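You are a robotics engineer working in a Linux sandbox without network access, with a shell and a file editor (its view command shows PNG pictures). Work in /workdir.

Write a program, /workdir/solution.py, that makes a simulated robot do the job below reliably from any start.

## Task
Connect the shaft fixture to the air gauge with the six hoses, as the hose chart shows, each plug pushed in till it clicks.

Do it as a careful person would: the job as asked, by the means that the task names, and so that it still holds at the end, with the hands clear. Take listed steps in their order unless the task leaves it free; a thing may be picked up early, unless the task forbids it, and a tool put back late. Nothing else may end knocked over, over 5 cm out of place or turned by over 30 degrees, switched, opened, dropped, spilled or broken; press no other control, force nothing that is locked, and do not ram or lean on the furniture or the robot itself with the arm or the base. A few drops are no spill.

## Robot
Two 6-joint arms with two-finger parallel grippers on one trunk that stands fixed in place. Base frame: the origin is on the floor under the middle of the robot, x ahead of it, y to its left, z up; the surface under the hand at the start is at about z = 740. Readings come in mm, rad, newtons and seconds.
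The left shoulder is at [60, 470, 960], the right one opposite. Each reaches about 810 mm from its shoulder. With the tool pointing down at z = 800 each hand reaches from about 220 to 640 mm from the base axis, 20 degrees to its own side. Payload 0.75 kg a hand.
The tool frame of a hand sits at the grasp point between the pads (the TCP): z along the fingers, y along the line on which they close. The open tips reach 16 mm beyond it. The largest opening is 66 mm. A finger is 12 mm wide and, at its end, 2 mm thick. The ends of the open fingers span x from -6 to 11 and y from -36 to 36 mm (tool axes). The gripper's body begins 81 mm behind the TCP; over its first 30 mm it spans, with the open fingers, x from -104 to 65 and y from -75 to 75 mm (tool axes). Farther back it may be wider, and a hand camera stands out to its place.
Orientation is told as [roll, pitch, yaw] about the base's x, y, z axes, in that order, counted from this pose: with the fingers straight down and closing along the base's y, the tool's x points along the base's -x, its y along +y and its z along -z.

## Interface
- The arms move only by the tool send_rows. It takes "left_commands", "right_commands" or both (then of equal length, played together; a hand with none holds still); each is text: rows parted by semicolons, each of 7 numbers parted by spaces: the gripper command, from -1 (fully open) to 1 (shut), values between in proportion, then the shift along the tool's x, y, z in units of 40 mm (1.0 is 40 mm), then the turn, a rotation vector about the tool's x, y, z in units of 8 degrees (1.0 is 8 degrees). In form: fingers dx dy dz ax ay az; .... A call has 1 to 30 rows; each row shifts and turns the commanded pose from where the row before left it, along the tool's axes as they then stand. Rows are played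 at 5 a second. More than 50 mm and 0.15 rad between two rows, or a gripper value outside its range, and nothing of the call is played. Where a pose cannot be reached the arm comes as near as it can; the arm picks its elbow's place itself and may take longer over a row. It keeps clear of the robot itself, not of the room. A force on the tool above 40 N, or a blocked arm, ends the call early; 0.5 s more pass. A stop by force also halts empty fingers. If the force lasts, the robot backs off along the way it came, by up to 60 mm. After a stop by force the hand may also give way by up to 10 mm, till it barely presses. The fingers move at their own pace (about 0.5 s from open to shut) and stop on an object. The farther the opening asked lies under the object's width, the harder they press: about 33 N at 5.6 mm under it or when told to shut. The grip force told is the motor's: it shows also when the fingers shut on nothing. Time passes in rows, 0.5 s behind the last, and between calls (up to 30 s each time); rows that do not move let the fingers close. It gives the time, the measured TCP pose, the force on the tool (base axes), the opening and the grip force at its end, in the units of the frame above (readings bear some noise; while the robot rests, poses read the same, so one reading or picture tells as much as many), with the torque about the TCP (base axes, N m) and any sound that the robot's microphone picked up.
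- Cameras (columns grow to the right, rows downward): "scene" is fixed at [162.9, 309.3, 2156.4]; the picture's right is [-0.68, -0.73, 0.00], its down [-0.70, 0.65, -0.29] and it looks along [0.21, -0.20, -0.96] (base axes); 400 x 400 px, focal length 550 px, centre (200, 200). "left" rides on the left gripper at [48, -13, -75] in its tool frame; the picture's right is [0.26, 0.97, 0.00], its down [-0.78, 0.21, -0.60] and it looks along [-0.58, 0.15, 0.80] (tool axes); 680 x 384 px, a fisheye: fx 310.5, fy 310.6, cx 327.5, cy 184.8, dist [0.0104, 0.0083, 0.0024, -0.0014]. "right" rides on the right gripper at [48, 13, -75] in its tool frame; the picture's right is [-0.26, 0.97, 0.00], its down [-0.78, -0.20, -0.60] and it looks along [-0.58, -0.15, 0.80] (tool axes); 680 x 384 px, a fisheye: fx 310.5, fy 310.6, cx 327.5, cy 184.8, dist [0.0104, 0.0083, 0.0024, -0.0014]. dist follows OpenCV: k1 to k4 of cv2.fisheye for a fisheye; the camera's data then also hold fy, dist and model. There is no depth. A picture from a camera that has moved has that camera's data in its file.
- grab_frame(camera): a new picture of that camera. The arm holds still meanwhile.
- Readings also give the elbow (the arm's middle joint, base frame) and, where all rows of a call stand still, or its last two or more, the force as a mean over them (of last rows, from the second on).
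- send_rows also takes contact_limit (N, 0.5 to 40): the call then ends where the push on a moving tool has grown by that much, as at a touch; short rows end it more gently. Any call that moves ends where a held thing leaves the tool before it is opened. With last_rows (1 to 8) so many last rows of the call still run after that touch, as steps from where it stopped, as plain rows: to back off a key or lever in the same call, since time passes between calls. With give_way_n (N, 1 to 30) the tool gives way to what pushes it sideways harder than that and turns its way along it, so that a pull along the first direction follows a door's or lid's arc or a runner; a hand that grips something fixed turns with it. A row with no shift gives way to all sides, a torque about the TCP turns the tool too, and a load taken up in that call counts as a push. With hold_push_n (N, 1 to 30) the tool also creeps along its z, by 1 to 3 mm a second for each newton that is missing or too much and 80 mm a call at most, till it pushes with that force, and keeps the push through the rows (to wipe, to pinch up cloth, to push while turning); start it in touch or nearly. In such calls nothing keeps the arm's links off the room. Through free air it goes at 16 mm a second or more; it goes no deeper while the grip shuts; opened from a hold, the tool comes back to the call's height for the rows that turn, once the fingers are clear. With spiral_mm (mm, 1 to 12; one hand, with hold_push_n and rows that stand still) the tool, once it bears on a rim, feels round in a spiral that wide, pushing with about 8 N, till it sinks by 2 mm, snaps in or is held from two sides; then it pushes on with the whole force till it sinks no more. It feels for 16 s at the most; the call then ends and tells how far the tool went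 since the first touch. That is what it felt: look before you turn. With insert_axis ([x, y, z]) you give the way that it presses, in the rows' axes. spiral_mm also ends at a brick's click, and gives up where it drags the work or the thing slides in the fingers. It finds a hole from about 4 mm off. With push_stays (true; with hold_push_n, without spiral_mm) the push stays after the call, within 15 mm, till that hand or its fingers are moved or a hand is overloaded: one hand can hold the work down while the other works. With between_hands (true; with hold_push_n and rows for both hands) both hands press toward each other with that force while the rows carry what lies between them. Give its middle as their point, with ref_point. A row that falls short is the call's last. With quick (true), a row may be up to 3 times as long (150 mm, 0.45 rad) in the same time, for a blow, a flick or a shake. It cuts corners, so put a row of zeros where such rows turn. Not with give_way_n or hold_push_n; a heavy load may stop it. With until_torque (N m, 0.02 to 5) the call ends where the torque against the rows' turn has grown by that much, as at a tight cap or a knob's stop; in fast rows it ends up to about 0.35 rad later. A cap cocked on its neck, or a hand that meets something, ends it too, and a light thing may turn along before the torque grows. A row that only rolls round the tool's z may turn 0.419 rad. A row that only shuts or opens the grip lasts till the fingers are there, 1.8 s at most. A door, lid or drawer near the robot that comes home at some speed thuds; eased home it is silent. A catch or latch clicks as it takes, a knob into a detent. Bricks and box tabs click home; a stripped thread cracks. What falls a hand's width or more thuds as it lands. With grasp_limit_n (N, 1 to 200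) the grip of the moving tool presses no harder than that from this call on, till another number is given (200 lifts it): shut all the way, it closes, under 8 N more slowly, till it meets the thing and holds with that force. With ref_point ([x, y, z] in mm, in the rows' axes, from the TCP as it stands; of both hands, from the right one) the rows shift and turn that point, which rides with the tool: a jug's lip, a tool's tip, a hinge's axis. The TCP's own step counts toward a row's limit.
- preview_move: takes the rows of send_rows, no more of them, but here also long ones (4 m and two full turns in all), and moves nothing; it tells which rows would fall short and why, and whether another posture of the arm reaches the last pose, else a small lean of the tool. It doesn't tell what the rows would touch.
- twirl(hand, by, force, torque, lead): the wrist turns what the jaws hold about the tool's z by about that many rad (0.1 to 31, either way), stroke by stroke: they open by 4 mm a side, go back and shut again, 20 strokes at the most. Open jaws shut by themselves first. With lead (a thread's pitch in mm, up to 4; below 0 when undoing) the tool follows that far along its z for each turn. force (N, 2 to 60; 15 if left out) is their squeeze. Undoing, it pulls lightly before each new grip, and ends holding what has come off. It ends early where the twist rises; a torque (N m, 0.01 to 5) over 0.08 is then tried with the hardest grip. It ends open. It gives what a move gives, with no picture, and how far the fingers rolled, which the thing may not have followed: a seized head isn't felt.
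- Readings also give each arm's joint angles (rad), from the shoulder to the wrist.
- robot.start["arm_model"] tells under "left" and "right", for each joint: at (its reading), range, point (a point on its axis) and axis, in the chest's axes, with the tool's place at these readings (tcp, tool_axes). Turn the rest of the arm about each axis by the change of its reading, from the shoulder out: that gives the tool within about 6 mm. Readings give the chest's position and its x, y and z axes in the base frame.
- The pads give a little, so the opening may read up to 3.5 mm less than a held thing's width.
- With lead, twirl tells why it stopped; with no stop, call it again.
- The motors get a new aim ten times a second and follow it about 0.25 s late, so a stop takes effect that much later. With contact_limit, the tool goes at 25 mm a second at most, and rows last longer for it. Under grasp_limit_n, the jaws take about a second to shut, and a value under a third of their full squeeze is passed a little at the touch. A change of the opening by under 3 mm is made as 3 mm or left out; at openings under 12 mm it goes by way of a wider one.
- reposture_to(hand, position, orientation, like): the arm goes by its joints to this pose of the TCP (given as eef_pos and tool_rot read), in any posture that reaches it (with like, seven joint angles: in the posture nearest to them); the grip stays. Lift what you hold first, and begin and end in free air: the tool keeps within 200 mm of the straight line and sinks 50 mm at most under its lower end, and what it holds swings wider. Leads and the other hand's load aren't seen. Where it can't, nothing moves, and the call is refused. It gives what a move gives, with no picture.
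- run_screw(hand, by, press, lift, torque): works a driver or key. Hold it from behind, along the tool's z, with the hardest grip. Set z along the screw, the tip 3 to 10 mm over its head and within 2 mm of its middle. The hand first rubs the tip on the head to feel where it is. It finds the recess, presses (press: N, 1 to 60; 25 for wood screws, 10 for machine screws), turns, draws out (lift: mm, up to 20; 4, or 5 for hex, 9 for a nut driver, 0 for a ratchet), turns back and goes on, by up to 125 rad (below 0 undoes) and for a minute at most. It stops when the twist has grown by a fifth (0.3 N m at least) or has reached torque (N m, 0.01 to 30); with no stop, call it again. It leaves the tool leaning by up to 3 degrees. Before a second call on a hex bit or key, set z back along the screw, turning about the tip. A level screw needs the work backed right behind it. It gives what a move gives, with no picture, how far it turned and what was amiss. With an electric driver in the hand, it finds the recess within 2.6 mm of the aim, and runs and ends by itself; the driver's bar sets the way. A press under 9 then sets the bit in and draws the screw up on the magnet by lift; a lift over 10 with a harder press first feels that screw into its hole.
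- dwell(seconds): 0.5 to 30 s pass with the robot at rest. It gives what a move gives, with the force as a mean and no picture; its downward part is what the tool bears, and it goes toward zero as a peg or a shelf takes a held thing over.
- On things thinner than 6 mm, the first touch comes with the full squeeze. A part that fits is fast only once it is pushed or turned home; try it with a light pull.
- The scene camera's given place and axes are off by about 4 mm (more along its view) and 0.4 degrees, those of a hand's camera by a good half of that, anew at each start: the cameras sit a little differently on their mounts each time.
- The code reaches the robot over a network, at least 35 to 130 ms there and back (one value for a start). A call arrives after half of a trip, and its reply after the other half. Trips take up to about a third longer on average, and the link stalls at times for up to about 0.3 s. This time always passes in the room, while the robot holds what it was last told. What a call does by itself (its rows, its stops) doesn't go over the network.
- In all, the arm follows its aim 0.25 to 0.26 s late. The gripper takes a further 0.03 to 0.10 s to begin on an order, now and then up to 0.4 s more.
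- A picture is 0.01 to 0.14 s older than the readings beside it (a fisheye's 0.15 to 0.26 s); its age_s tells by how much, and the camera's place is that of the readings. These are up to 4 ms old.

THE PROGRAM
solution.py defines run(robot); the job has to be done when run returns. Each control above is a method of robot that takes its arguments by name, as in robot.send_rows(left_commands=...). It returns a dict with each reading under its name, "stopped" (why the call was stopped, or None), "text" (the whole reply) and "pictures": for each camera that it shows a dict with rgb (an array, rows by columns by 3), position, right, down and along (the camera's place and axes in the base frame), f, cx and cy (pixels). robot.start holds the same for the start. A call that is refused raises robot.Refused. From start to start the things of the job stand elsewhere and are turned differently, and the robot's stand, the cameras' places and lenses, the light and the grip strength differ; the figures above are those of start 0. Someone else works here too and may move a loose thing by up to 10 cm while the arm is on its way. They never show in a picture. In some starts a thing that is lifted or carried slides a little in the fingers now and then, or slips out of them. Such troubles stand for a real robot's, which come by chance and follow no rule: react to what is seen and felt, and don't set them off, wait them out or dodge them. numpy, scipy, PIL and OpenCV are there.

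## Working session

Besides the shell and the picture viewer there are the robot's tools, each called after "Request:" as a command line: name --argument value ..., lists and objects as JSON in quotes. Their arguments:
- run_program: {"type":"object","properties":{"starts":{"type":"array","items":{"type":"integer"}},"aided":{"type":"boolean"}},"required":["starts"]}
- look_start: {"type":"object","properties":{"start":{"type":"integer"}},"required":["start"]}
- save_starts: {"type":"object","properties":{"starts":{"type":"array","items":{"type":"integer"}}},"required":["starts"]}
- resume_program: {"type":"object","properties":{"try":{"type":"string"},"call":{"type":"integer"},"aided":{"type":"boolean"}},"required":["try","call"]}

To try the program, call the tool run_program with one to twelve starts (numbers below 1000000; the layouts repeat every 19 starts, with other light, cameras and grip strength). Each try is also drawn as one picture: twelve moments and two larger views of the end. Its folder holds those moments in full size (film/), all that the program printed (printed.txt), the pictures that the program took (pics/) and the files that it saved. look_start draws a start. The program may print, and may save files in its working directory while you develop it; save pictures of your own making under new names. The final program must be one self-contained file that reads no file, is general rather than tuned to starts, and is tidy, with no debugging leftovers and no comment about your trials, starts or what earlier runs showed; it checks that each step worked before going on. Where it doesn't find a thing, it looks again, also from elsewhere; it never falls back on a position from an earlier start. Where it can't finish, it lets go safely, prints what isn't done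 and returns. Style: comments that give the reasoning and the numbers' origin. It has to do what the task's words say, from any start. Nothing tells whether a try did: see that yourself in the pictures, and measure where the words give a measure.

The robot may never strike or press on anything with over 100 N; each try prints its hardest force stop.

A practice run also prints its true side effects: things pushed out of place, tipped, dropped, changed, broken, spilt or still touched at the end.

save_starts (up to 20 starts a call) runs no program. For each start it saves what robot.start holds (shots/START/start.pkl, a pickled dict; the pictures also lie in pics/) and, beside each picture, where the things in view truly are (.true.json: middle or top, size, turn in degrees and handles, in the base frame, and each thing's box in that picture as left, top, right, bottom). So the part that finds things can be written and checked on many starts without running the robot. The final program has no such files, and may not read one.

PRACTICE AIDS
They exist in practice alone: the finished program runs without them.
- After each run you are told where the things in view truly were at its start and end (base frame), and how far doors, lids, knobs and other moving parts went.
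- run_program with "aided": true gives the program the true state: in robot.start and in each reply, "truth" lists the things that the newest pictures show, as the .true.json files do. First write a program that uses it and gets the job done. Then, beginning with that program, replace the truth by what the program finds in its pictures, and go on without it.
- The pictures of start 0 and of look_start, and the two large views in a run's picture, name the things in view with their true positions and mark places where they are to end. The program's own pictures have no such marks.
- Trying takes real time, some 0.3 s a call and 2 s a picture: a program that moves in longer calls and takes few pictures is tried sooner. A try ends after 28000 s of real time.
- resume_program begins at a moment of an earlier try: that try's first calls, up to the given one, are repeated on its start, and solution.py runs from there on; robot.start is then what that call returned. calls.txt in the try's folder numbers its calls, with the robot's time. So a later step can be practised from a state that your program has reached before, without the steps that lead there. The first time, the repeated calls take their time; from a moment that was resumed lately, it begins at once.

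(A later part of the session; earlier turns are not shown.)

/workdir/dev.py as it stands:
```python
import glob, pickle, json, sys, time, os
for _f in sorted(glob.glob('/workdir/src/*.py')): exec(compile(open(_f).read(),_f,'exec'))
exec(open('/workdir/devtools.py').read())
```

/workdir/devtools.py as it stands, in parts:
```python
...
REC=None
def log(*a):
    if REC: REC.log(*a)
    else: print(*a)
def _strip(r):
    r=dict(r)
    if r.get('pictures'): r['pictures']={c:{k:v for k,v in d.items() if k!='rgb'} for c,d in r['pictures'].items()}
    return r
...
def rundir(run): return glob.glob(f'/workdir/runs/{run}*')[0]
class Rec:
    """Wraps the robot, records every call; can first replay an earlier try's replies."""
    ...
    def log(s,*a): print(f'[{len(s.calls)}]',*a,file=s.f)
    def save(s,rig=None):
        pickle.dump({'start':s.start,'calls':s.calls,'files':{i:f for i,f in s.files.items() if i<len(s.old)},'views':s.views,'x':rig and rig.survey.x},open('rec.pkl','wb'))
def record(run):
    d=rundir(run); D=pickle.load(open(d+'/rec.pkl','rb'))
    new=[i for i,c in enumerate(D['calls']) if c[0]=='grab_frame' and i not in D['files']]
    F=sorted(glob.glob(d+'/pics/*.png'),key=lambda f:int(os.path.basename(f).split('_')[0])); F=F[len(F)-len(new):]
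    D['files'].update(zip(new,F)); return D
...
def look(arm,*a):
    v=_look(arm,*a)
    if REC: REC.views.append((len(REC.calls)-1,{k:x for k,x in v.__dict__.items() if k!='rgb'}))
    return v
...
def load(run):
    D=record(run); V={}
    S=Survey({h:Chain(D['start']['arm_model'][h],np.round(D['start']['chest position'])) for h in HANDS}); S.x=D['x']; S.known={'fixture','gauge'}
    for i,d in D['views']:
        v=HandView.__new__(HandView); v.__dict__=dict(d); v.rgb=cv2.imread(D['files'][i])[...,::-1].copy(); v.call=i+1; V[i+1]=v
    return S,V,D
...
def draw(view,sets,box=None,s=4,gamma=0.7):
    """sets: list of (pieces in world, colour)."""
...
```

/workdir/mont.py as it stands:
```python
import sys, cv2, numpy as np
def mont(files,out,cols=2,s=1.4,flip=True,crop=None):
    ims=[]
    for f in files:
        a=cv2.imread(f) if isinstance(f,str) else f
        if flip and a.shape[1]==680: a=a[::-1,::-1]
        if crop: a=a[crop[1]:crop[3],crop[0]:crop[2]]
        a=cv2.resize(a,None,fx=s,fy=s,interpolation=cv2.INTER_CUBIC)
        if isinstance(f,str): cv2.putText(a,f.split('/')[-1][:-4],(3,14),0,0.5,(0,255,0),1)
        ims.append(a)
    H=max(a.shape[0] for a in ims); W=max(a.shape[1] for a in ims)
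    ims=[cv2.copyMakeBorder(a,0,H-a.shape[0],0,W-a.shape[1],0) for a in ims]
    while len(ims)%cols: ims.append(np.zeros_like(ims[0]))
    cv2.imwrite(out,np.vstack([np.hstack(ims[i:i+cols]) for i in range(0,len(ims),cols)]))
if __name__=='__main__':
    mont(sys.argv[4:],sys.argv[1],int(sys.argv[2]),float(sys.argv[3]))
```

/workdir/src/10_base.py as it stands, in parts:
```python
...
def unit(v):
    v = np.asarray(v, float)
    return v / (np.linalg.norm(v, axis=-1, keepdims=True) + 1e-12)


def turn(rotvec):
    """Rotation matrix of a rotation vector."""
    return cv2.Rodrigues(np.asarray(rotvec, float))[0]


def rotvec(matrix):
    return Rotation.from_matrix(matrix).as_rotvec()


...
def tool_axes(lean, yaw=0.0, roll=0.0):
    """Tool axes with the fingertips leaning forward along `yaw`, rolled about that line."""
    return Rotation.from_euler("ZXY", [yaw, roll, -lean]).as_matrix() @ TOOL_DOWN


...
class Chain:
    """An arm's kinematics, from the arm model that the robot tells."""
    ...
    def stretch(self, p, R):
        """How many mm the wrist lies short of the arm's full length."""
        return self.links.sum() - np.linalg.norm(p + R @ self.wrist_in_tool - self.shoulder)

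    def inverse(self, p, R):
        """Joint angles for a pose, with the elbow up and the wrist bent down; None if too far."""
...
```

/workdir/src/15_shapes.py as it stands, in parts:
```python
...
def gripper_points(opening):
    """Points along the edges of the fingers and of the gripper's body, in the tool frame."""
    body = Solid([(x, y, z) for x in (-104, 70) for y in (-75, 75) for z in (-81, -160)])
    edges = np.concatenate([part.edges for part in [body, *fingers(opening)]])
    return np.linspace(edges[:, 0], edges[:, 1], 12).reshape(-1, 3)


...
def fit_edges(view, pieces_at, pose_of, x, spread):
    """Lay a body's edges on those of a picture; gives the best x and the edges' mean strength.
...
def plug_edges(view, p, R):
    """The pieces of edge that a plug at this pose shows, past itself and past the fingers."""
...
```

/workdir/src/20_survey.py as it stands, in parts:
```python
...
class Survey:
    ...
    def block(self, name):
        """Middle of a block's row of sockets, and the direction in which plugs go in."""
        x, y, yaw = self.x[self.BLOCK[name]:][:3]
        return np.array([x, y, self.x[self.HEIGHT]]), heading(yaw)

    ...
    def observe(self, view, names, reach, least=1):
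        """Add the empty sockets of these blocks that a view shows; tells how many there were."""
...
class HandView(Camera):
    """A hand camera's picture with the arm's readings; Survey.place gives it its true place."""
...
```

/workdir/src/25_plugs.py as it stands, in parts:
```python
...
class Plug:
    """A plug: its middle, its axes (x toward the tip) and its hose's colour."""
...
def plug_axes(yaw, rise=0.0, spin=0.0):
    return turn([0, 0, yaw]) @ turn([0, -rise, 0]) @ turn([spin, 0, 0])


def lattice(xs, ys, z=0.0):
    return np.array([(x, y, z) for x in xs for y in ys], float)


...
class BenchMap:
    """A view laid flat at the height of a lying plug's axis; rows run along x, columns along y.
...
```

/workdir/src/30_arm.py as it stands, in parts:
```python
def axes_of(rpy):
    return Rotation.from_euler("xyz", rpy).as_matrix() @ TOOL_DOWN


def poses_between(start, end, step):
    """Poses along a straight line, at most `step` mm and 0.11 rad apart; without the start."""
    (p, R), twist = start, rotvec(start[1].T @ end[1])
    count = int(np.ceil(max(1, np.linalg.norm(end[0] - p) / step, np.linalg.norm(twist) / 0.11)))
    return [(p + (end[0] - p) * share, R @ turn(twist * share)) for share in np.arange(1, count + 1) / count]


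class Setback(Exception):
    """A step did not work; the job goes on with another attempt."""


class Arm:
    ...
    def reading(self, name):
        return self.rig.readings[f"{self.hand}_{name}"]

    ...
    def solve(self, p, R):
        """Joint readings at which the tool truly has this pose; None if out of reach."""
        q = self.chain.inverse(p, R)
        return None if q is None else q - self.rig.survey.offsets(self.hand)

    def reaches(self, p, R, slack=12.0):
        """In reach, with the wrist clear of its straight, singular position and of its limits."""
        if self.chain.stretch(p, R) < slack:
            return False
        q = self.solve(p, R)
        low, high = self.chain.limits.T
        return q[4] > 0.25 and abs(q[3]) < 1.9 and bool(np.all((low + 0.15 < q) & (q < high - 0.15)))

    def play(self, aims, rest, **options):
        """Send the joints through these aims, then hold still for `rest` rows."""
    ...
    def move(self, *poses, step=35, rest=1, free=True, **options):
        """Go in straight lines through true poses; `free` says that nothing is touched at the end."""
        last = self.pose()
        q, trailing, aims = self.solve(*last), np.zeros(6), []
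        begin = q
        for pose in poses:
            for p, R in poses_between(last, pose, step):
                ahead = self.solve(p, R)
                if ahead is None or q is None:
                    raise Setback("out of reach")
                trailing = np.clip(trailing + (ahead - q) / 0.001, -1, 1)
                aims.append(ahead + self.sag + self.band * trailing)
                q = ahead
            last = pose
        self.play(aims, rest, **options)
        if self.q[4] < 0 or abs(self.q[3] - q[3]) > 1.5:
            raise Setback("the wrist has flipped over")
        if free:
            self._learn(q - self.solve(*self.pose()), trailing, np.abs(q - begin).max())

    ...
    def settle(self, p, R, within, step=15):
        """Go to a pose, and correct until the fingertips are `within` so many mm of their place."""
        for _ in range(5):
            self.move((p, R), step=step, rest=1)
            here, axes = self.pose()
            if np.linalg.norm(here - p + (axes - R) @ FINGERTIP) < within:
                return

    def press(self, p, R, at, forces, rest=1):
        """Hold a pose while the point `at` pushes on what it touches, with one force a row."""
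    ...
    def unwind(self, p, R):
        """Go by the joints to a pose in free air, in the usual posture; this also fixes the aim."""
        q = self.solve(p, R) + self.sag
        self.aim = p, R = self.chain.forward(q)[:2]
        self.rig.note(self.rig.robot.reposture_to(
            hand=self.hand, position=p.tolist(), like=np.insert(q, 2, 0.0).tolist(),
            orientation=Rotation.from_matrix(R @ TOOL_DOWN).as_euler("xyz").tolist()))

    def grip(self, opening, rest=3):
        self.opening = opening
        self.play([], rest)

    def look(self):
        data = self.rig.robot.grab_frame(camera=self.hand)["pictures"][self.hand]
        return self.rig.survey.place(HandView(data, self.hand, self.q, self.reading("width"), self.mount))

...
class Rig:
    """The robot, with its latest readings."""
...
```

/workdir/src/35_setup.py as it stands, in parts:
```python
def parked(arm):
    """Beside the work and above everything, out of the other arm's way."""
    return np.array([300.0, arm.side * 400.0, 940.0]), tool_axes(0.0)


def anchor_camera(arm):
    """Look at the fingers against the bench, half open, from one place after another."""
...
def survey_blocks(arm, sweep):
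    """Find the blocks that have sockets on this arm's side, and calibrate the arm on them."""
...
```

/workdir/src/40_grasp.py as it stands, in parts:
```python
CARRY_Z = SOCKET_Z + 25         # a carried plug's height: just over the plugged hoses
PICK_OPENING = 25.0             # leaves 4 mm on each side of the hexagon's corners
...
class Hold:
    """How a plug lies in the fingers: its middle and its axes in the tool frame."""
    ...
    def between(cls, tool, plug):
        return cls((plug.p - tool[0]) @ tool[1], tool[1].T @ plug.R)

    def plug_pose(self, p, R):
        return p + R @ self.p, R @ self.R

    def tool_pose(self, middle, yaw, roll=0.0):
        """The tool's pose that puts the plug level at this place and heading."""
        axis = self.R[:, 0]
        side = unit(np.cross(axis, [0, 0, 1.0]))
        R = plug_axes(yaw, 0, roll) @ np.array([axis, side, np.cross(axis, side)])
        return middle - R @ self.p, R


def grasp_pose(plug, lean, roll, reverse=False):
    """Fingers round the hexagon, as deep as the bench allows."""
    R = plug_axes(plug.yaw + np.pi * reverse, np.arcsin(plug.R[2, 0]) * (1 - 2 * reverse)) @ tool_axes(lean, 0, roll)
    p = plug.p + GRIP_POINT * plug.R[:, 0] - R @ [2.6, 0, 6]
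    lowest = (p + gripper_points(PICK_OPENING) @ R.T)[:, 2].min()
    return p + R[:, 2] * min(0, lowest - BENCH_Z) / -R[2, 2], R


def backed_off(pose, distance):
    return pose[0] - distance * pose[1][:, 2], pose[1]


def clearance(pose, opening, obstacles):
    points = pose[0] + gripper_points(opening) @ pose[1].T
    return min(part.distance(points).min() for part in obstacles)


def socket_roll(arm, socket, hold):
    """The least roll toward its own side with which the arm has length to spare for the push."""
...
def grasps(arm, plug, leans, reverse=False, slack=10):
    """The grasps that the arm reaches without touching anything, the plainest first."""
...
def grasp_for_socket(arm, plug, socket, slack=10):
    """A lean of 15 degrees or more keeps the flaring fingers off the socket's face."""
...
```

```bash
cd /workdir && python - <<'E'
s=open('src/30_arm.py').read()
s=s.replace('''                ahead = self.solve(p, R)
                if ahead''','''                ahead = self.solve_bent(p, R)
                if ahead''')
s=s.replace('''    def reaches(''','''    def solve_bent(self, p, R):
        """As solve, but leaning the tool back as far as it takes to keep the wrist bent: a
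        straight wrist would have to spin round."""
        axis = unit(np.cross(UP, p - self.chain.shoulder))
        for _ in range(30):
            q = self.solve(p, R)
            if q is None or wrist_is_bent(q, 0.02):
                break
            R = turn(0.02 * axis) @ R
        return q

    def reaches(''')
s=s.replace("return q[4] > 0.25 and abs(q[3]) < 1.9 and bool(","return wrist_is_bent(q) and bool(")
s=s.replace('''class Setback''','''def wrist_is_bent(q, leeway=0.0):
    return q[4] > 0.27 - leeway and abs(q[3]) < 1.9 + leeway


class Setback''')
open('src/30_arm.py','w').write(s)
E
cat > src/50_job.py <<'E'
def label(socket):
    return "ABCDEF"[socket[1]] if socket[0] == "fixture" else str(socket[1] + 1)


def is_near(a, b, mm, degrees):
    return np.linalg.norm(a[0] - b[0]) < mm and np.linalg.norm(rotvec(a[1].T @ b[1])) < np.radians(degrees)


class Job:
    def __init__(self, robot):
        self.rig = Rig(robot)
        self.survey, self.arms = self.rig.survey, list(self.rig.arms.values())
        self.loose = []         # the plugs on the bench, as last seen, the newest first
        self.active = None

    # ---- getting about

    def use(self, arm):
        """One arm works at a time; the other waits at its own side."""
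        if self.active not in (None, arm):
            self.active.opening = 66.0
            self.travel(self.active, parked(self.active))
        self.active = arm

    def travel(self, arm, goal, hold=None, rest=1):
        """Up, across and down; where a block or a plug is in the way, back from it first."""
        here, obstacles = arm.pose(), self.survey.obstacles()
        height = CARRY_Z + 12
        plug = () if hold is None else hold.p + np.concatenate([part.corners for part in PLUG]) @ hold.R.T

        def room(pose):
            return clearance(pose, 66.0 if arm.opening > PICK_OPENING else PICK_OPENING, obstacles, plug)

        def via(pose, x, z):
            return np.array([min(pose[0][0], x), pose[0][1], max(pose[0][2], z)]), pose[1]

        best, enough = None, min(8, room(here) - 1, room(goal) - 1)
        for low in (height, here[0][2] + 8):
            for x in (np.inf, 480, 450, 420):
                way = [via(here, np.inf, min(low, height)), via(here, x, min(low, height)), via(here, x, height),
                       via(goal, x, height), via(goal, np.inf, height), goal]
                way = [b for a, b in zip([here] + way, way) if b is goal or not is_near(a, b, 2, 1)]
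                steps = [pose for a, b in zip([here] + way, way) for pose in poses_between(a, b, 15)]
                if min(arm.chain.stretch(*pose) for pose in steps) > 2 and min(map(room, steps)) >= enough:
                    return arm.move(*way, step=35 if hold is None else 25, rest=rest, free=hold is None)
        raise Setback("no clear way")

    # ---- finding plugs

    def scan(self, arm):
        """Look, and bring the list of loose plugs up to date."""
        bench = BenchMap(arm.look(), self.survey)
        bench.found = found = bench.plugs()

        def outdated(old):
            gaps = [(np.linalg.norm(new.p - old.p), new.colour == old.colour) for new in found]
            plain = bench.valid[bench.cells(old.p + lattice((-35, 0, 25), (-9, 9)) @ old.R.T)].all()
            return plain and unit(bench.view.p - old.p)[2] > 0.75 or any(gap < 10 + 15 * same for gap, same in gaps)

        self.loose = found + [old for old in self.loose if not outdated(old)]
        return bench

    def look_down(self, arm, x, y, z):
        self.use(arm)
        arm.opening = 66.0
        self.travel(arm, (np.array([x, y, z], float), tool_axes(0.0)), rest=2)
        return self.scan(arm)

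    def overview(self, arm):
        for x, y in ((400, 330), (430, 200), (380, 40)):
            self.look_down(arm, x, arm.side * y, 980)

    # ---- picking and putting down

    def pick(self, arm, plug, plan):
        """Take a plug off the bench; plan(plug) gives the grasp for the plug as it now lies."""
        self.use(arm)
        arm.opening = PICK_OPENING
        pose = plan(plug)
        for _ in range(4):
            self.travel(arm, backed_off(pose, 70), rest=3)
            bench = self.scan(arm)
            same = [new for new in bench.found if new.colour == plug.colour and np.linalg.norm(new.p - plug.p) < 45]
            if not same:
                self.loose = [old for old in self.loose if old is not plug]
                raise Setback(f"the {plug.colour} plug is not where it was")
            plug = min(same, key=lambda new: np.linalg.norm(new.p - plug.p))
            pose = plan(plug)
            if pose is None:
                raise Setback(f"the {plug.colour} plug has moved out of reach")
            if is_near(arm.pose(), backed_off(pose, 70), 15, 12):
                break
        arm.settle(*backed_off(pose, 22), within=1.3)
        trace("above", arm, err=arm.pose()[0] - backed_off(pose, 22)[0], plug=plug.p, yaw=np.degrees(plug.yaw), q=plug.quality)
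        arm.move(backed_off(pose, -1.5), step=8, rest=1, free=False)
        trace("down", arm, err=arm.pose()[0] - pose[0])
        arm.grip(0.0, rest=4)
        trace("shut", arm, err=arm.pose()[0] - pose[0])
        self.loose = [old for old in self.loose if old is not plug]
        hold = Hold.between(arm.pose(), plug)
        axis = unit(hold.R[:, 0] * [1, 0, 1])
        hold = Hold(hold.p * [1, 0, 1], np.c_[axis, [0, 1, 0], np.cross(axis, [0, 1, 0])])
        if not 11.5 < arm.reading("width") < 16:
            arm.grip(PICK_OPENING)
            arm.move(backed_off(arm.pose(), 70))
            raise Setback(f"the fingers did not close on the {plug.colour} plug")
        return hold

    def measure_hold(self, arm, hold, view):
        """The plug lies flat between the pads; it may have slid, tipped and rolled onto its flats."""
        def pose_of(x):
            R = hold.R @ plug_axes(x[3], x[4], x[5])
            return view.tool_p + view.tool_R @ (hold.p + hold.R @ x[:3]), view.tool_R @ R
        spin = np.radians(30) if arm.reading("width") < 13.4 else 0.0
        x, strength = fit_edges(view, lambda p, R: plug_edges(view, p, R), pose_of,
                                [0, 0, 0, 0, 0, spin], [2.0, 0.4, 1.2, 0.006, 0.025, 0.12])
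        trace("hold", arm, x=x[:3], angles=np.degrees(x[3:]), strength=strength)
        view.hold = pose_of(x)
        return Hold(hold.p + hold.R @ x[:3], hold.R @ plug_axes(x[3], x[4]))

    def relay_spot(self, giver, hold, taker, socket, bench, colour):
        """The barest place in reach of both arms."""
        spots = []
        for yaw in np.radians([0, 15, -15, 30, -30]):
            for p in lattice(range(330, 470, 15), range(-90, 100, 15), BENCH_Z + PLUG_RADIUS):
                cells = bench.cells(p + lattice(range(-40, 40, 4), range(-24, 25, 4)) @ plug_axes(yaw).T)
                clutter = np.maximum(bench.thing[cells], 0.3 * ~bench.valid[cells]).mean()
                spots.append((100 * clutter + abs(yaw) + np.linalg.norm(p[:2] - [390, -20 * giver.side]) / 60, p, yaw))
        for _, p, yaw in sorted(spots, key=lambda spot: spot[0]):
            pose = hold.tool_pose(p, yaw)
            if giver.reaches(*pose) and giver.reaches(pose[0] + 70 * UP, pose[1]) \
                    and grasp_for_socket(taker, Plug(p, plug_axes(yaw), colour, 1), socket, slack=35):
                return p, yaw
        raise Setback("no place to hand over")

    def put_down(self, arm, hold, p, yaw, colour):
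        pose = hold.tool_pose(p, yaw)
        self.travel(arm, (pose[0] + 15 * UP, pose[1]), hold)
        arm.move((pose[0] - 1.0 * UP, pose[1]), step=8, rest=1, free=False)
        trace("put", arm, err=arm.pose()[0] - pose[0])
        arm.grip(PICK_OPENING)
        arm.move(backed_off(pose, 70), step=25, rest=3)
        self.loose.insert(0, Plug(p, plug_axes(yaw), colour, 1))
        self.scan(arm)

    # ---- plugging in

    def insert(self, arm, hold, socket, colour):
        survey = self.survey
        roll = socket_roll(arm, socket, hold) or 0.0

        def pose_at(depth):
            inward = survey.block(socket[0])[1]
            return hold.tool_pose(survey.socket(*socket) + (depth - PLUG_TIP) * inward,
                                  np.arctan2(inward[1], inward[0]), roll)

        def tip():
            p, R = hold.plug_pose(*arm.pose())
            inward = survey.block(socket[0])[1]
            return np.array([inward, np.cross(UP, inward), UP]) @ (p + PLUG_TIP * R[:, 0] - survey.socket(*socket))

        self.travel(arm, pose_at(-16), hold, rest=3)
        trace("standoff", arm, tip=tip())
        view = arm.look()
        seen = survey.observe(view, [socket[0]], 3)
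        hold = self.measure_hold(arm, hold, view)
        arm.settle(*pose_at(-4), within=0.7, step=6)
        trace("aligned", arm, tip=tip(), seen=seen)
        arm.move(pose_at(3), step=2, rest=1, free=False)
        trace("entered", arm, tip=tip())
        inward = survey.block(socket[0])[1]
        side, beat = np.cross(UP, inward), np.arange(1, 13)[:, None] * np.pi / 6
        wiggle = 2 * np.sin(beat) * side + 3 * np.sin(3 * beat) * UP
        clicks = self.rig.clicks
        for force in (5, 9, 14, 18, 22, 26, 30, 34):
            at = survey.socket(*socket)
            lever = at - arm.chain.shoulder
            excess = max(0, abs(np.cross(lever, inward)[2]) * force - 7700)
            push = force * inward + side * excess / np.cross(lever, side)[2] * -np.sign(np.cross(lever, inward)[2])
            arm.press(*pose_at(tip()[0] + 0.5), at, push + wiggle, rest=1)
            trace("push", arm, F=force, tip=tip())
            if self.rig.clicks > clicks or (force >= 9 and tip()[0] < 4):
                break
        arm.move(pose_at(tip()[0]), rest=2, free=False)
        trace("eased", arm, tip=tip())
        arm.look()
        if tip()[0] < 4:
            arm.move(pose_at(-16), free=False)
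            raise Setback("missed the hole")
        survey.filled[socket] = colour
        arm.grip(PICK_OPENING)
        arm.move(backed_off(arm.pose(), 70), step=20, rest=3)
        arm.look()
        trace("done" if self.rig.clicks > clicks else "NOCLICK", arm, socket=label(socket))

    def connect(self, colour, socket):
        """Bring one loose plug of this colour into this socket."""
        plugs = [plug for plug in self.loose if plug.colour == colour]
        if not plugs:
            for arm in self.arms:
                self.overview(arm)
            raise Setback(f"no {colour} plug in sight")
        plugs.sort(key=lambda plug: np.linalg.norm(plug.p - self.survey.socket(*socket)))
        sample = Plug(np.array([400, 0, BENCH_Z + PLUG_RADIUS]), np.eye(3), colour, 1)
        usual = Hold.between(grasp_pose(sample, np.radians(25), 0), sample)
        rolls = {arm: socket_roll(arm, socket, usual) for arm in self.arms}
        taker = min((arm for arm in rolls if rolls[arm] is not None), key=lambda arm: (abs(rolls[arm]), arm.side))
        for plug in plugs:
            if grasp_for_socket(taker, plug, socket):
                hold = self.pick(taker, plug, lambda plug: grasp_for_socket(taker, plug, socket))
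                return self.insert(taker, hold, socket, colour)
        for plug in plugs:
            for giver in sorted(self.arms, key=lambda arm: -arm.side * plug.p[1]):
                def plan(plug):
                    return next(grasps(giver, plug, (20, 25, 15, 10, 5, 0)), None)
                if plan(plug):
                    bench = self.look_down(giver, 370, giver.side * 20, 930)
                    hold = self.pick(giver, plug, plan)
                    return self.put_down(giver, hold, *self.relay_spot(giver, hold, taker, socket, bench, colour), colour)
        raise Setback(f"no {colour} plug in reach")
E
python - <<'E'
s=open('/workdir/src/40_grasp.py').read()
s=s.replace('''def clearance(pose, opening, obstacles):
    points = pose[0] + gripper_points(opening) @ pose[1].T''','''def clearance(pose, opening, obstacles, load=()):
    points = pose[0] + np.r_[gripper_points(opening), np.reshape(load, (-1, 3))] @ pose[1].T''')
open('/workdir/src/40_grasp.py','w').write(s)
E
cat >> devtools.py <<'E'
def trace(tag,arm,**k):
    r=arm.rig.readings; p,R=arm.pose()
    log(tag,arm.hand[0],f"t={r['clock']:.0f}",' '.join(f'{a}={np.round(b,2 if a in("q","strength") else 1) if not isinstance(b,str) else b}' for a,b in k.items()),f"F={arm.reading('force')} w={arm.reading('width')}",r.get('heard') or '')
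E
cat > solution.py <<'E'
import sys; sys.path.insert(0,'/workdir')
from dev import *
PLAN=[('blue',('gauge',0)),('blue',('fixture',1)),('black',('fixture',4)),('white',('gauge',4)),('white',('fixture',5)),('black',('gauge',5)),('red',('fixture',0)),('red',('gauge',1)),('green',('gauge',2)),('green',('fixture',3)),('yellow',('fixture',2)),('yellow',('gauge',3))]
def run(robot):
    robot=Rec(robot); job=Job(robot); rig=job.rig; S=rig.survey
    try:
        for arm in job.arms: arm.unwind(*parked(arm))
        for arm in job.arms:
            job.use(arm); anchor_camera(arm)
            survey_blocks(arm,((330,200,860),(330,40,860)))
            job.overview(arm)
        log([(P.colour,P.p.round().tolist()) for P in job.loose])
        for colour,socket in PLAN[:int(os.environ.get('N',3))]:
            for _ in range(4):
                log('=====',colour,label(socket))
                try: job.connect(colour,socket)
                except Setback as e:
                    log('SETBACK',e)
                    if job.active.opening==0: raise
                if socket in S.filled: break
    except Exception: log(traceback.format_exc())
    finally: robot.save(rig)
E
```

```text
(no output)
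```

Request:
run_program --starts '[20,22]'

```text
start 20: the program ran to its end; ended at 118 s after 80 calls; force stops 0; side effects: none; picture: runs/014_start20/film.png
truly, at the start (base frame, mm): red air hose middle [302.0, 50.0, 743.0]; red hose plug middle [428.0, 87.0, 747.0], turned -167.0 degrees; red hose plug middle [433.0, 31.0, 747.0], turned 180.0 degrees; blue air hose middle [356.0, -197.0, 743.0]; blue hose plug middle [478.0, -152.0, 747.0], turned -165.0 degrees; blue hose plug middle [491.0, -207.0, 747.0], turned 176.0 degrees; yellow air hose middle [343.0, 236.0, 743.0]; yellow hose plug middle [469.0, 276.0, 747.0], turned -174.0 degrees; yellow hose plug middle [475.0, 220.0, 747.0], turned -175.0 degrees; green air hose middle [425.0, -449.0, 743.0]; green hose plug middle [554.0, -417.0, 747.0], turned -170.0 degrees; black air hose middle [306.0, -70.0, 743.0]; black hose plug middle [438.0, -55.0, 747.0], turned -177.0 degrees; black hose plug middle [432.0, -110.0, 747.0], turned 168.0 degrees; white air hose middle [295.0, -332.0, 743.0]; white hose plug middle [387.0, -236.0, 747.0], turned -131.0 degrees
truly, at the end (base frame, mm): red air hose middle [302.0, 50.0, 743.0]; red hose plug middle [428.0, 87.0, 747.0], turned -167.0 degrees; red hose plug middle [433.0, 31.0, 747.0], turned 180.0 degrees; blue air hose middle [379.0, -157.0, 756.0]; blue hose plug middle [518.0, -144.0, 784.0], turned -91.0 degrees; blue hose plug middle [491.0, -207.0, 747.0], turned -86.0 degrees; yellow air hose middle [343.0, 236.0, 743.0]; yellow hose plug middle [469.0, 276.0, 747.0], turned -174.0 degrees; yellow hose plug middle [475.0, 220.0, 747.0], turned -175.0 degrees; green air hose middle [425.0, -449.0, 743.0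]; green hose plug middle [554.0, -417.0, 747.0], turned -170.0 degrees; green hose plug middle [556.0, -473.0, 747.0], turned 175.0 degrees; black air hose middle [306.0, -70.0, 743.0]; black hose plug middle [438.0, -55.0, 747.0], turned -177.0 degrees; black hose plug middle [432.0, -110.0, 747.0], turned 168.0 degrees; white air hose middle [295.0, -332.0, 743.0]

start 22: the program ran to its end; ended at 108 s after 81 calls; force stops 0; side effects: ag blue hose a is still touched; picture: runs/014_start22/film.png
truly, at the start (base frame, mm): red air hose middle [309.0, 53.0, 743.0]; red hose plug middle [436.0, 86.0, 747.0], turned -169.0 degrees; red hose plug middle [439.0, 30.0, 747.0], turned 178.0 degrees; blue air hose middle [317.0, -95.0, 746.0]; blue hose plug middle [435.0, -146.0, 747.0], turned -98.0 degrees; blue hose plug middle [411.0, -194.0, 747.0], turned -139.0 degrees; yellow air hose middle [320.0, 311.0, 743.0]; yellow hose plug middle [443.0, 264.0, 747.0], turned 148.0 degrees; yellow hose plug middle [413.0, 217.0, 747.0], turned 146.0 degrees; green air hose middle [352.0, -399.0, 743.0]; green hose plug middle [481.0, -370.0, 747.0], turned -171.0 degrees; green hose plug middle [481.0, -426.0, 747.0], turned 174.0 degrees; black air hose middle [329.0, -53.0, 744.0]; black hose plug middle [453.0, -7.0, 747.0], turned 110.0 degrees; black hose plug middle [461.0, -62.0, 747.0], turned 102.0 degrees; white air hose middle [288.0, -267.0, 743.0]
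truly, at the end (base frame, mm): red air hose middle [309.0, 53.0, 743.0]; red hose plug middle [436.0, 86.0, 747.0], turned -169.0 degrees; red hose plug middle [439.0, 30.0, 747.0], turned 178.0 degrees; blue air hose middle [348.0, -111.0, 753.0]; blue hose plug middle [492.0, -142.0, 784.0], turned -160.0 degrees; blue hose plug middle [414.0, -202.0, 747.0], turned -114.0 degrees; yellow air hose middle [320.0, 311.0, 743.0]; yellow hose plug middle [443.0, 264.0, 747.0], turned 148.0 degrees; yellow hose plug middle [413.0, 217.0, 747.0], turned 146.0 degrees; green air hose middle [352.0, -399.0, 743.0]; green hose plug middle [481.0, -370.0, 747.0], turned -171.0 degrees; green hose plug middle [481.0, -426.0, 747.0], turned 174.0 degrees; black air hose middle [329.0, -53.0, 744.0]; black hose plug middle [453.0, -7.0, 747.0], turned 109.0 degrees; black hose plug middle [461.0, -62.0, 747.0], turned 106.0 degrees; white air hose middle [288.0, -267.0, 743.0]
```

```bash
cd /workdir && cat runs/014_start20/out.txt runs/014_start22/out.txt | cut -c1-260; cat > show.py <<'E'
from dev import *
from mont import mont
def show(run,calls=None,last=6,cols=3,s=0.93,crop=None):
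    S,V,D=load(run); ims=[]
    for c in calls or sorted(V)[-last:]:
        c=min(V,key=lambda k:abs(k-c)); v=V[c]; sets=[]
        if hasattr(v,'hold'): p,R=v.hold; sets.append((p+plug_edges(v,p,R)@R.T,(255,0,255)))
        a=draw(v,sets or [(None,None)],crop or (0,0,680,384),s,0.8); cv2.putText(a,str(c),(3,16),0,.6,(0,255,0),2); ims.append(a)
    mont(ims,'v/a.png',cols,1,flip=False)
if __name__=='__main__':
    show(sys.argv[1],[int(a) for a in sys.argv[2:]] or None)
E
python - <<'E'
s=open('/workdir/devtools.py').read()
s=s.replace("REC.views.append((len(REC.calls)-1,{k:x for k,x in v.__dict__.items() if k!='rgb'}))","REC.views.append((len(REC.calls)-1,v))")
s=s.replace("'views':s.views,","'views':[(i,{k:x for k,x in v.__dict__.items() if k not in('rgb','log_rgb')}) for i,v in s.views],")
open('/workdir/devtools.py','w').write(s)
E
python show.py 014_start22
```

```text
[59] [('blue', [479.0, -160.0, 747.0]), ('black', [434.0, -117.0, 747.0]), ('red', [437.0, 25.0, 747.0]), ('white', [417.0, -289.0, 747.0]), ('black', [440.0, -61.0, 747.0]), ('yellow', [477.0, 267.0, 747.0]), ('red', [433.0, 80.0, 747.0]), ('yellow', [481.0, 
[59] ===== blue 1
[65] above r t=86 err=[0.4 0.7 0.8] plug=[ 477.1 -160.   746.9] yaw=12.6 q=0.94 F=[4.1, 3.6, -3.8] w=24.7 
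[66] down r t=87 err=[-1.5  0.7  0.8] F=[-10.0, -6.3, 8.5] w=24.7 
[67] shut r t=89 err=[ 1.7 -1.   1.1] F=[-6.1, -4.2, 6.4] w=14.6 
[68] standoff r t=91 tip=[-18.7  -4.6  -4.2] F=[-1.0, -2.3, 2.3] w=14.6 
[69] hold r t=91 x=[ 2.8 -0.2  0.4] angles=[0.  0.1 0. ] strength=0.68 F=[-1.0, -2.3, 2.3] w=14.6 
[72] aligned r t=95 tip=[-4.2  0.4  0.1] seen=0 F=[1.8, 1.2, -4.2] w=14.6 
[73] entered r t=96 tip=[ 1.3 -1.7 -0.9] F=[-6.3, -5.4, 1.5] w=14.6 
[74] push r t=99 F=5 tip=[ 3.  -1.4  0.6] F=[-0.9, 4.5, -4.8] w=14.6 
[75] push r t=103 F=9 tip=[ 5.8 -1.2  2.5] F=[-5.3, 4.3, -4.6] w=14.6 
[76] push r t=106 F=14 tip=[ 7.5 -1.4  4.2] F=[-12.8, 1.8, -4.3] w=14.6 
[77] push r t=109 F=18 tip=[ 7.7 -1.4  4.3] F=[-17.7, 1.6, -5.1] w=14.6 
[78] push r t=112 F=22 tip=[ 7.8 -1.4  4.4] F=[-23.5, 0.9, -7.4] w=14.6 
[79] push r t=115 F=26 tip=[ 8.6 -1.5  4.6] F=[-24.7, 0.9, -4.4] w=14.6 
[80] SETBACK stopped in row 12 (right hand): the held thing left the tool; the commanded pose is now the measured one
[80] Traceback (most recent call last):
  File "solution.py", line 16, in run
    try: job.connect(colour,socket)
         ~~~~~~~~~~~^^^^^^^^^^^^^^^
  File "/workdir/src/50_job.py", line 211, in connect
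    return self.insert(taker, hold, socket, colour)
           ~~~~~~~~~~~^^^^^^^^^^^^^^^^^^^^^^^^^^^^^
  File "/workdir/src/50_job.py", line 180, in insert
    arm.press(*pose_at(tip()[0] + 0.5), at, push + wiggle, rest=1)
    ~~~~~~~~~^^^^^^^^^^^^^^^^^^^^^^^^^^^^^^^^^^^^^^^^^^^^^^^^^^^^^
  File "/workdir/src/30_arm.py", line 149, in press
    self.play(q + self.sag + torques / self.STIFFNESS + self.band * np.tanh(torques / 0.3), rest)
    ~~~~~~~~~^^^^^^^^^^^^^^^^^^^^^^^^^^^^^^^^^^^^^^^^^^^^^^^^^^^^^^^^^^^^^^^^^^^^^^^^^^^^^^^^^^^^
  File "/workdir/src/30_arm.py", line 100, in play
    raise Setback(reply["stopped"])
dev.Setback: stopped in row 12 (right hand): the held thing left the tool; the commanded pose is now the measured one

[59] [('blue', [411.0, -197.0, 747.0]), ('yellow', [416.0, 213.0, 747.0]), ('red', [441.0, 27.0, 747.0]), ('black', [455.0, -11.0, 747.0]), ('red', [439.0, 82.0, 747.0]), ('yellow', [447.0, 260.0, 747.0]), ('white', [405.0, -331.0, 747.0]), ('green', [478.0, -
[59] ===== blue 1
[66] above r t=86 err=[-0.5  0.5 -0.8] plug=[ 435.3 -149.7  746.8] yaw=-34.1 q=0.95 F=[3.2, 5.4, -2.3] w=25.0 
[67] down r t=87 err=[0.  1.2 0.3] F=[-7.2, -4.5, 7.7] w=25.6 
[68] shut r t=89 err=[1.2 1.7 0.5] F=[-4.4, -4.4, 5.9] w=14.6 
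[69] standoff r t=92 tip=[-16.   -0.8  -1.2] F=[0.3, 1.0, 2.3] w=14.6 
[70] hold r t=92 x=[ 0.5 -0.   0.1] angles=[0.  0.6 1. ] strength=0.65 F=[0.3, 1.0, 2.3] w=14.6 
[75] aligned r t=98 tip=[-4.  -1.7 -1.7] seen=0 F=[6.9, 6.5, -3.9] w=14.6 
[76] entered r t=99 tip=[0.5 1.5 2.1] F=[-9.1, -5.8, 2.2] w=14.6 
[77] push r t=102 F=5 tip=[0.7 1.4 2.1] F=[-10.8, -0.7, -3.4] w=14.6 
[78] push r t=105 F=9 tip=[0.8 1.4 1.9] F=[-9.1, 1.9, -2.5] w=14.6 
[79] eased r t=107 tip=[ 0.7 -1.3 -1.1] F=[1.7, 3.5, 1.0] w=14.6 
[81] SETBACK missed the hole
[81] Traceback (most recent call last):
  File "solution.py", line 16, in run
    try: job.connect(colour,socket)
         ~~~~~~~~~~~^^^^^^^^^^^^^^^
  File "/workdir/src/50_job.py", line 211, in connect
    return self.insert(taker, hold, socket, colour)
           ~~~~~~~~~~~^^^^^^^^^^^^^^^^^^^^^^^^^^^^^
  File "/workdir/src/50_job.py", line 189, in insert
    raise Setback("missed the hole")
dev.Setback: missed the hole
```

View /workdir/v/a.png

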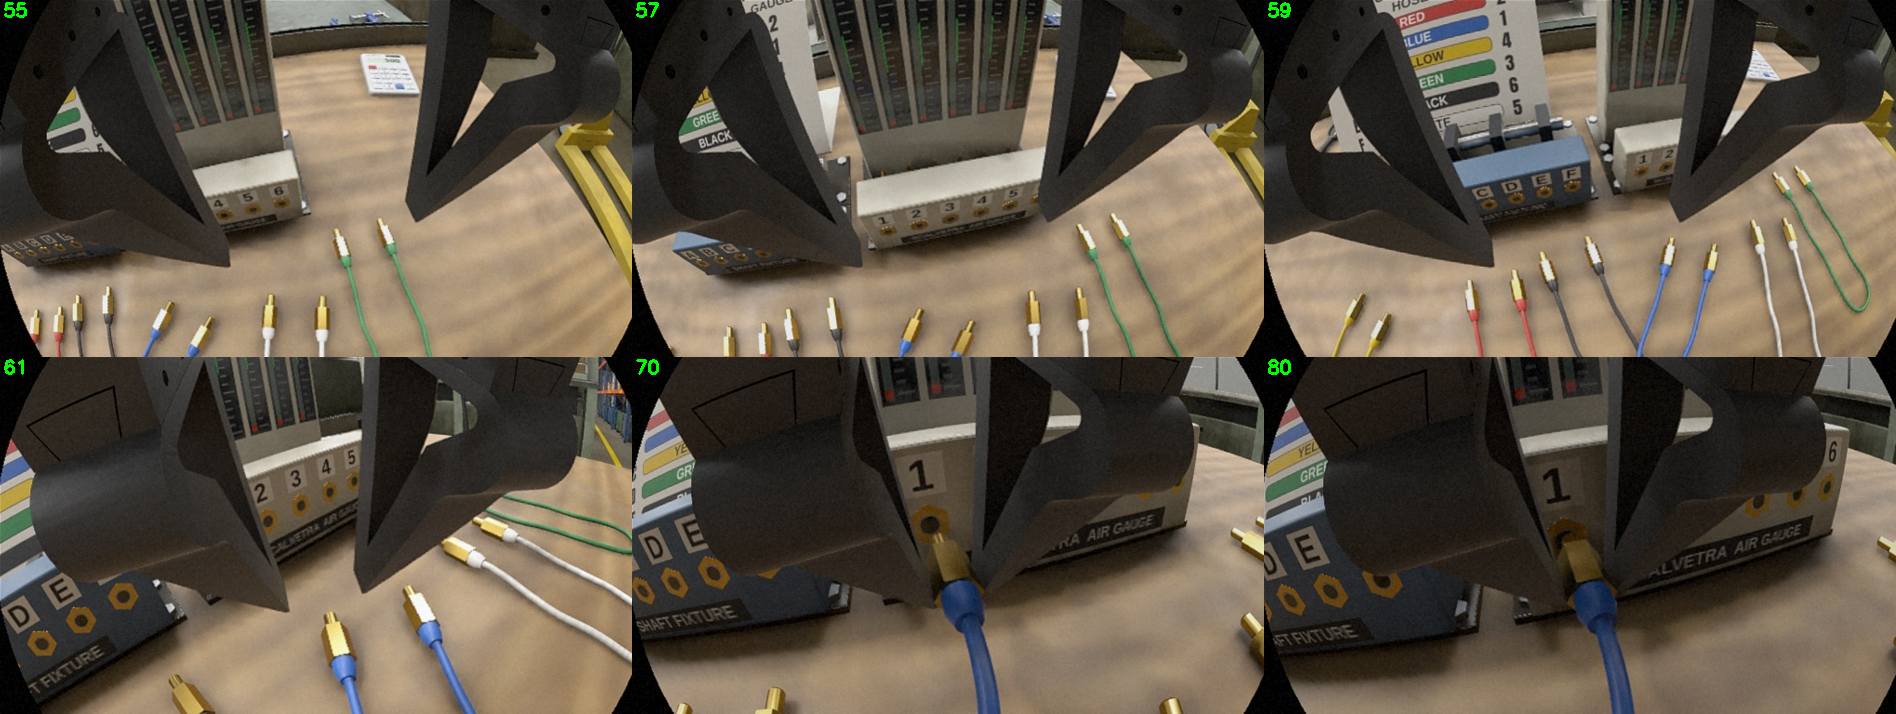

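```bash
cd /workdir && cat > aims.py <<'E'
from dev import *
def aims(run):
    """yields (call, hand, q_aim_end, q_read, nrows, reply, aim path)"""
    D=record(run); C={h:Chain(D['start']['arm_model'][h],np.round(D['start']['chest position'])) for h in HANDS}; A={}
    for i,(n,k,r) in enumerate(D['calls']):
        if n=='reposture_to': h=k['hand']; A[h]=(np.array(k['position']),axes_of(k['orientation'])); path=[C[h].inverse(*A[h])]
        elif n=='send_rows':
            h='left' if 'left_commands' in k else 'right'; path=[]
            for row in k[h+'_commands'].split(';'):
                x=np.array(row.split(),float); p,R=A[h]; A[h]=(p+R@x[1:4]*40,R@turn(np.radians(8*x[4:]))); path.append(C[h].inverse(*A[h]))
        else: continue
        q=np.array(r[h+'_joint angles'])[JOINTS]; pose=(np.array(r[h+'_eef_pos']),axes_of(r[h+'_tool_rot']))
        yield i+1,h,path,q,r,C[h].inverse(*pose)
        if r['stopped']: A[h]=pose
if __name__=='__main__':
    last={}
    for c,h,path,q,r,q2 in aims(sys.argv[1]):
        if c>=int(sys.argv[2]) and h in last: print(c,h[0],len(path),'dq',((q-last[h])*1000).round().astype(int),'aim-q',((path[-1]-q)*1000).round(1),'ik-q',((q2-q)*1000).round(1),r[h+'_force'])
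        last[h]=q
E
python aims.py 014_start22 60; python aims.py 014_start20 62
```

```text
60 r 11 dq [  16  -66  729 -511 -647  845] aim-q [10.1 -9.6  1.4 -7.8  2.   8.8] ik-q [0.3 0.5 0.3 0.3 1.2 1.1] [0.9, 1.6, 2.1]
62 r 5 dq [-25  99  -9 -33 -66  68] aim-q [ -7.9   1.3 -22.5  -1.4   5.1  -1.3] ik-q [ 0.6  1.2  0.2 -0.2  0.6 -0.2] [-3.8, -4.4, 1.8]
63 r 2 dq [-8  7 -3  2  3  0] aim-q [ -7.    0.6 -21.   -0.2   5.7  -6.8] ik-q [-0.5  2.7 -2.2  2.1  2.6 -2.4] [-2.3, -3.0, 3.2]
64 r 2 dq [ 0  7  3 -2  0 -3] aim-q [-3.7 -5.5 -5.6 -1.3  5.8 -4. ] ik-q [-0.  -0.1 -0.1  0.5  1.7  0.1] [0.5, 0.9, 2.1]
65 r 2 dq [ 0 -1 -7  3  4  0] aim-q [ -6.6 -22.5 -15.8  -1.1   2.1  -4.2] ik-q [-0.1  1.1 -1.1 -1.1  0.1  1.2] [-2.3, -3.1, -1.3]
66 r 2 dq [ 0  0  6  0 -2  0] aim-q [ -6.3 -24.3  -3.8  -2.1   3.2  -4.5] ik-q [-0.1 -0.8  0.6 -0.2 -1.4  1.5] [3.2, 5.4, -2.3]
67 r 4 dq [-20  45 -13 -15 -35   8] aim-q [ -7.8  -3.1 -13.2  -8.7  -6.8   2.5] ik-q [ 0.9  0.2  0.7 -1.2 -0.1  0.4] [-7.2, -4.5, 7.7]
68 r 4 dq [ 0  0  0 -7 -5  0] aim-q [ -7.8  -3.1 -13.2  -1.7  -1.8   2.5] ik-q [ 0.3  0.7 -0.3  1.9  1.5 -0.7] [-4.4, -4.4, 5.9]
69 r 14 dq [-138  -98   42   71 -243 -736] aim-q [-2.7 -6.2 -5.1 -8.4  1.1 11.7] ik-q [ 0.8 -0.5 -0.3  1.2  0.3 -1.2] [0.3, 1.0, 2.3]
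71 r 3 dq [-19  30 -59  32  26 -44] aim-q [ -2.9 -11.4 -13.   -1.5  -0.4  -2.7] ik-q [ 0.9 -0.6  2.4 -2.4 -1.4 -0.1] [-6.5, -5.8, 2.5]
72 r 2 dq [ 2  0  3 -2 -5  2] aim-q [  7.8 -31.6  -0.2   0.6   1.4  -0.5] ik-q [ 0.2  0.7  0.  -0.5  0.6 -0.2] [4.8, 4.6, -1.2]
73 r 2 dq [0 0 2 0 0 0] aim-q [  8.6 -35.1  -1.1   0.8   4.6  -4.8] ik-q [ 0.8 -0.4  1.2  1.5 -0.8 -2.5] [5.8, 4.7, -3.8]
74 r 2 dq [ 2  0 -2  0  2  0] aim-q [  4.5 -37.7 -12.   -1.7   3.    0.3] ik-q [-0.8  0.1  0.9  1.   0.7 -2.3] [2.0, 1.6, -4.1]
75 r 2 dq [ 0 -4  4 -5  3  7] aim-q [  2.5 -36.5  -3.4   4.3  -1.9  -7.3] ik-q [-1.3  0.3 -1.   1.3 -0.5 -2. ] [6.9, 6.5, -3.9]
76 r 5 dq [ -4   7 -30  17  16 -23] aim-q [-11.  -10.3 -16.5  -0.1  -7.3 -10.2] ik-q [ 0.2 -0.1  0.4 -0.6  0.2  0.6] [-9.1, -5.8, 2.2]
77 r 13 dq [-2  0  0  2 -2 -5] aim-q [-29.6 -36.6 -14.4 -17.4 -13.4   3.2] ik-q [ 0.9 -0.5  0.9  0.5  0.6 -1.7] [-10.8, -0.7, -3.4]
78 r 13 dq [ 0 -1  2 -2 -3  3] aim-q [-48.5 -37.4 -21.9 -22.6 -12.4  -0.3] ik-q [0.4 0.2 0.7 1.8 0.1 0.4] [-9.1, 1.9, -2.5]
79 r 3 dq [ -3   1  12  -7 -11   2] aim-q [ -3.  -14.9  -7.    0.6   2.9   1.3] ik-q [ 0.   0.4 -1.5  2.2  1.6 -0.8] [1.7, 3.5, 1.0]
81 r 2 dq [ 30 -29  58 -19 -12  46] aim-q [  3.1 -39.4   1.1  -6.3  -5.4   6.6] ik-q [-0.3  0.3 -0.2 -1.6 -1.1  0.4] [6.7, 6.7, -3.9]
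62 r 5 dq [-25 146 -70 -14 -89 -32] aim-q [ -3.8  -9.6 -12.7 -12.2  -5.3   7.6] ik-q [-0.  -0.6  0.1  0.1 -1.2 -2.3] [-5.1, -2.5, 3.3]
63 r 2 dq [ 0  0  0 -7  3  5] aim-q [ -5.3 -32.5   6.2  -5.7  -8.6   8.1] ik-q [ 0.6  0.3 -0.5 -2.3  0.6  1.8] [4.1, 3.8, -3.0]
64 r 2 dq [-2 -1  7  3 -3  0] aim-q [ -4.7 -35.9   4.   -6.8  -6.1   8.2] ik-q [ 0.1 -0.8  1.5 -2.1 -1.6  0.9] [4.6, 5.7, -4.8]
65 r 2 dq [ 0 -6  0 -7 -6  2] aim-q [ -2.9 -31.4  -8.   -2.   -0.3   6.4] ik-q [-0.4  0.6  1.8  0.4 -2.  -0.3] [4.1, 3.6, -3.8]
66 r 5 dq [ -6  65 -38 -19 -15  23] aim-q [ -9.9  -1.3 -16.8  -3.9 -11.6  -1.9] ik-q [-1.  -0.1 -0.8  3.8 -1.7 -5.7] [-10.0, -6.3, 8.5]
67 r 4 dq [-7  2 -4  5 -6 -9] aim-q [ -2.9  -3.3 -12.8  -8.9  -5.6   7.1] ik-q [-1.4 -0.5 -0.4  0.2  1.4  0.3] [-6.1, -4.2, 6.4]
68 r 10 dq [  29   -9 -138    7  234  189] aim-q [  5.8 -10.2  -8.5  -0.5  -4.3   1.4] ik-q [ 0.4 -0.9  1.  -1.  -0.1  0.7] [-1.0, -2.3, 2.3]
70 r 4 dq [ -7  19 -49  25  18 -33] aim-q [ -9.5  -9.6 -12.8  -3.3  -7.   -3.4] ik-q [ 0.2  0.4  0.7 -0.5  1.3  0.3] [-5.6, -4.7, 2.3]
71 r 2 dq [-5  0  0  3 -5 -7] aim-q [ -6.7 -34.5 -13.5  -9.5  -5.5   3.1] ik-q [-0.1 -0.1  1.2 -0.3 -2.  -0. ] [-0.8, -0.8, -4.1]
72 r 2 dq [ 0  0 -5  2  3 -2] aim-q [ -1.9 -35.   -9.2 -12.   -8.1  10.5] ik-q [-0.2  0.3 -1.1  2.1  1.1 -1.7] [1.8, 1.2, -4.2]
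73 r 5 dq [ -9   9 -14  -2   0  -2] aim-q [ -7.5  -6.1 -20.7   3.5   2.5 -13.5] ik-q [-0.2  0.3  1.3  0.4 -1.5  0.5] [-6.3, -5.4, 1.5]
74 r 13 dq [-1  0 -3  0 -2 -5] aim-q [-28.1 -35.  -18.9 -10.5  -2.4  -2.5] ik-q [-0.4  0.1  0.4 -1.8  1.1  3.1] [-0.9, 4.5, -4.8]
75 r 13 dq [-4  2 -7  0  2 -4] aim-q [-45.  -35.9 -23.4 -15.5  -4.6  -3.6] ik-q [ 0.2 -1.  -0.2 -0.8  0.2  1.3] [-5.3, 4.3, -4.6]
76 r 13 dq [ -3   0  -9  11   7 -15] aim-q [-69.1 -32.6 -31.8 -31.3 -10.7   2.8] ik-q [-0.1 -0.8  0.2 -2.9  1.   1.3] [-12.8, 1.8, -4.3]
77 r 13 dq [ 0  0 -3  3  3 -6] aim-q [-90.1 -31.  -40.5 -39.1 -13.7   3.6] ik-q [-1.2 -0.3  0.4  0.6  0.7 -0.4] [-17.7, 1.6, -5.1]
78 r 13 dq [ 0  1 -2  2  4 -5] aim-q [-108.8  -33.7  -43.9  -48.3  -19.6    8.1] ik-q [-1.4 -0.5 -0.1 -0.1  0.1  0.3] [-23.5, 0.9, -7.4]
79 r 13 dq [ 0  0  0 -4 -2 11] aim-q [-116.9  -36.   -51.1  -49.9  -21.2   -5. ] ik-q [-1.2  0.2 -0.3 -2.6 -0.2  1. ] [-24.7, 0.9, -4.4]
80 r 13 dq [-20   0 -28 -17 -10  -4] aim-q [-98.  -37.6 -34.  -36.4 -15.3  -6. ] ik-q [-0.2 -0.5  0.7  1.  -0.4 -1.6] [1.9, 0.7, -0.5]
```

```bash
cd /workdir && cat >> devtools.py <<'E'
def checkpoint(job,name=None):
    if REC is None or REC.r is None and name is None: return
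    robot=job.rig.robot; job.rig.robot=None; rd=job.rig.readings; job.rig.readings=_strip(rd)
    try: pickle.dump(job,open(name or f'ck{len(REC.calls)}.pkl','wb'))
    finally: job.rig.robot=robot; job.rig.readings=rd
def restore(robot,run,call):
    job=pickle.load(open(f'{rundir(run)}/ck{call}.pkl','rb')); job.rig.robot=robot; return job
HandView.__getstate__=lambda v:{k:x for k,x in v.__dict__.items() if k not in('rgb','log_rgb')}
E
cat > t26.py <<'E'
from dev import *
import dev
src=open('solution.py').read()
for run_,n in (('014_start22',70),('014_start20',69)):
    robot=Rec(None,replay=run_,upto=n,out='v/o.txt'); job=Job(robot)
    mh=Job.measure_hold
    def hook(self,arm,hold,view):
        arm.hold=mh(self,arm,hold,view); checkpoint(job,f'{rundir(run_)}/ck{n}.pkl'); raise SystemExit
    Job.measure_hold=hook
    try:
        for arm in job.arms: arm.unwind(*parked(arm))
        for arm in job.arms:
            job.use(arm); anchor_camera(arm); survey_blocks(arm,((330,200,860),(330,40,860))); job.overview(arm)
        job.connect('blue',('gauge',0))
    except SystemExit as e: print(e,len(robot.calls))
    Job.measure_hold=mh; print(open('v/o.txt').read()[-200:])
E
python t26.py
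cat > solution.py <<'E'
import sys; sys.path.insert(0,'/workdir')
from dev import *
def run(robot):
    robot=Rec(robot); job=restore(robot,'014_start22',70); rig=job.rig; S=rig.survey; arm=job.arms[1]; hold=arm.hold; socket=('gauge',0)
    inward=S.block('gauge')[1]; yaw=np.arctan2(inward[1],inward[0]); B=np.array([inward,np.cross(UP,inward),UP])
    def pose_at(d): return hold.tool_pose(S.socket(*socket)+(d-PLUG_TIP)*inward,yaw,0)
    def tip():
        p,R=hold.plug_pose(*arm.pose()); return B@(p+PLUG_TIP*R[:,0]-S.socket(*socket))
    try:
        for rep,(gain,rows) in enumerate(((0,3),(0,3),(0.6,3),(0.6,3),(0,1),(0.6,6))):
            arm.move(pose_at(-55),free=False)
            lag=np.array([-7,-10,-13,-3,0,0])/1000; d0=-55
            for d in (-45,-39,-33,-27,-21,-15,-9,-3):
                arm.play([arm.solve(*pose_at(x))+lag for x in np.linspace(d0,d,rows+1)[1:]],1); d0=d
                miss=arm.solve(*pose_at(d))-arm.solve(*arm.pose())
                log(rep,d,(tip()-[d,0,0]).round(1),((lag+miss)*1000).round(0))
                lag[:3]+=gain*miss[:3]; lag[3:]+=gain*0.3*miss[3:]
    except Exception: log(traceback.format_exc())
    finally: robot.save(rig)
E
```

```text
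 70
.5] F=[-4.4, -4.4, 5.9] w=14.6 
[69] standoff r t=92 tip=[-16.   -0.8  -1.2] F=[0.3, 1.0, 2.3] w=14.6 
[70] hold r t=92 x=[ 0.5 -0.   0.1] angles=[0.  0.6 1. ] strength=0.65 F=[0.3, 1.0, 2.3] w=14.6 

 69
F=[-6.1, -4.2, 6.4] w=14.6 
[68] standoff r t=91 tip=[-18.7  -4.6  -4.2] F=[-1.0, -2.3, 2.3] w=14.6 
[69] hold r t=91 x=[ 2.8 -0.2  0.4] angles=[0.  0.1 0. ] strength=0.68 F=[-1.0, -2.3, 2.3] w=14.6 
```

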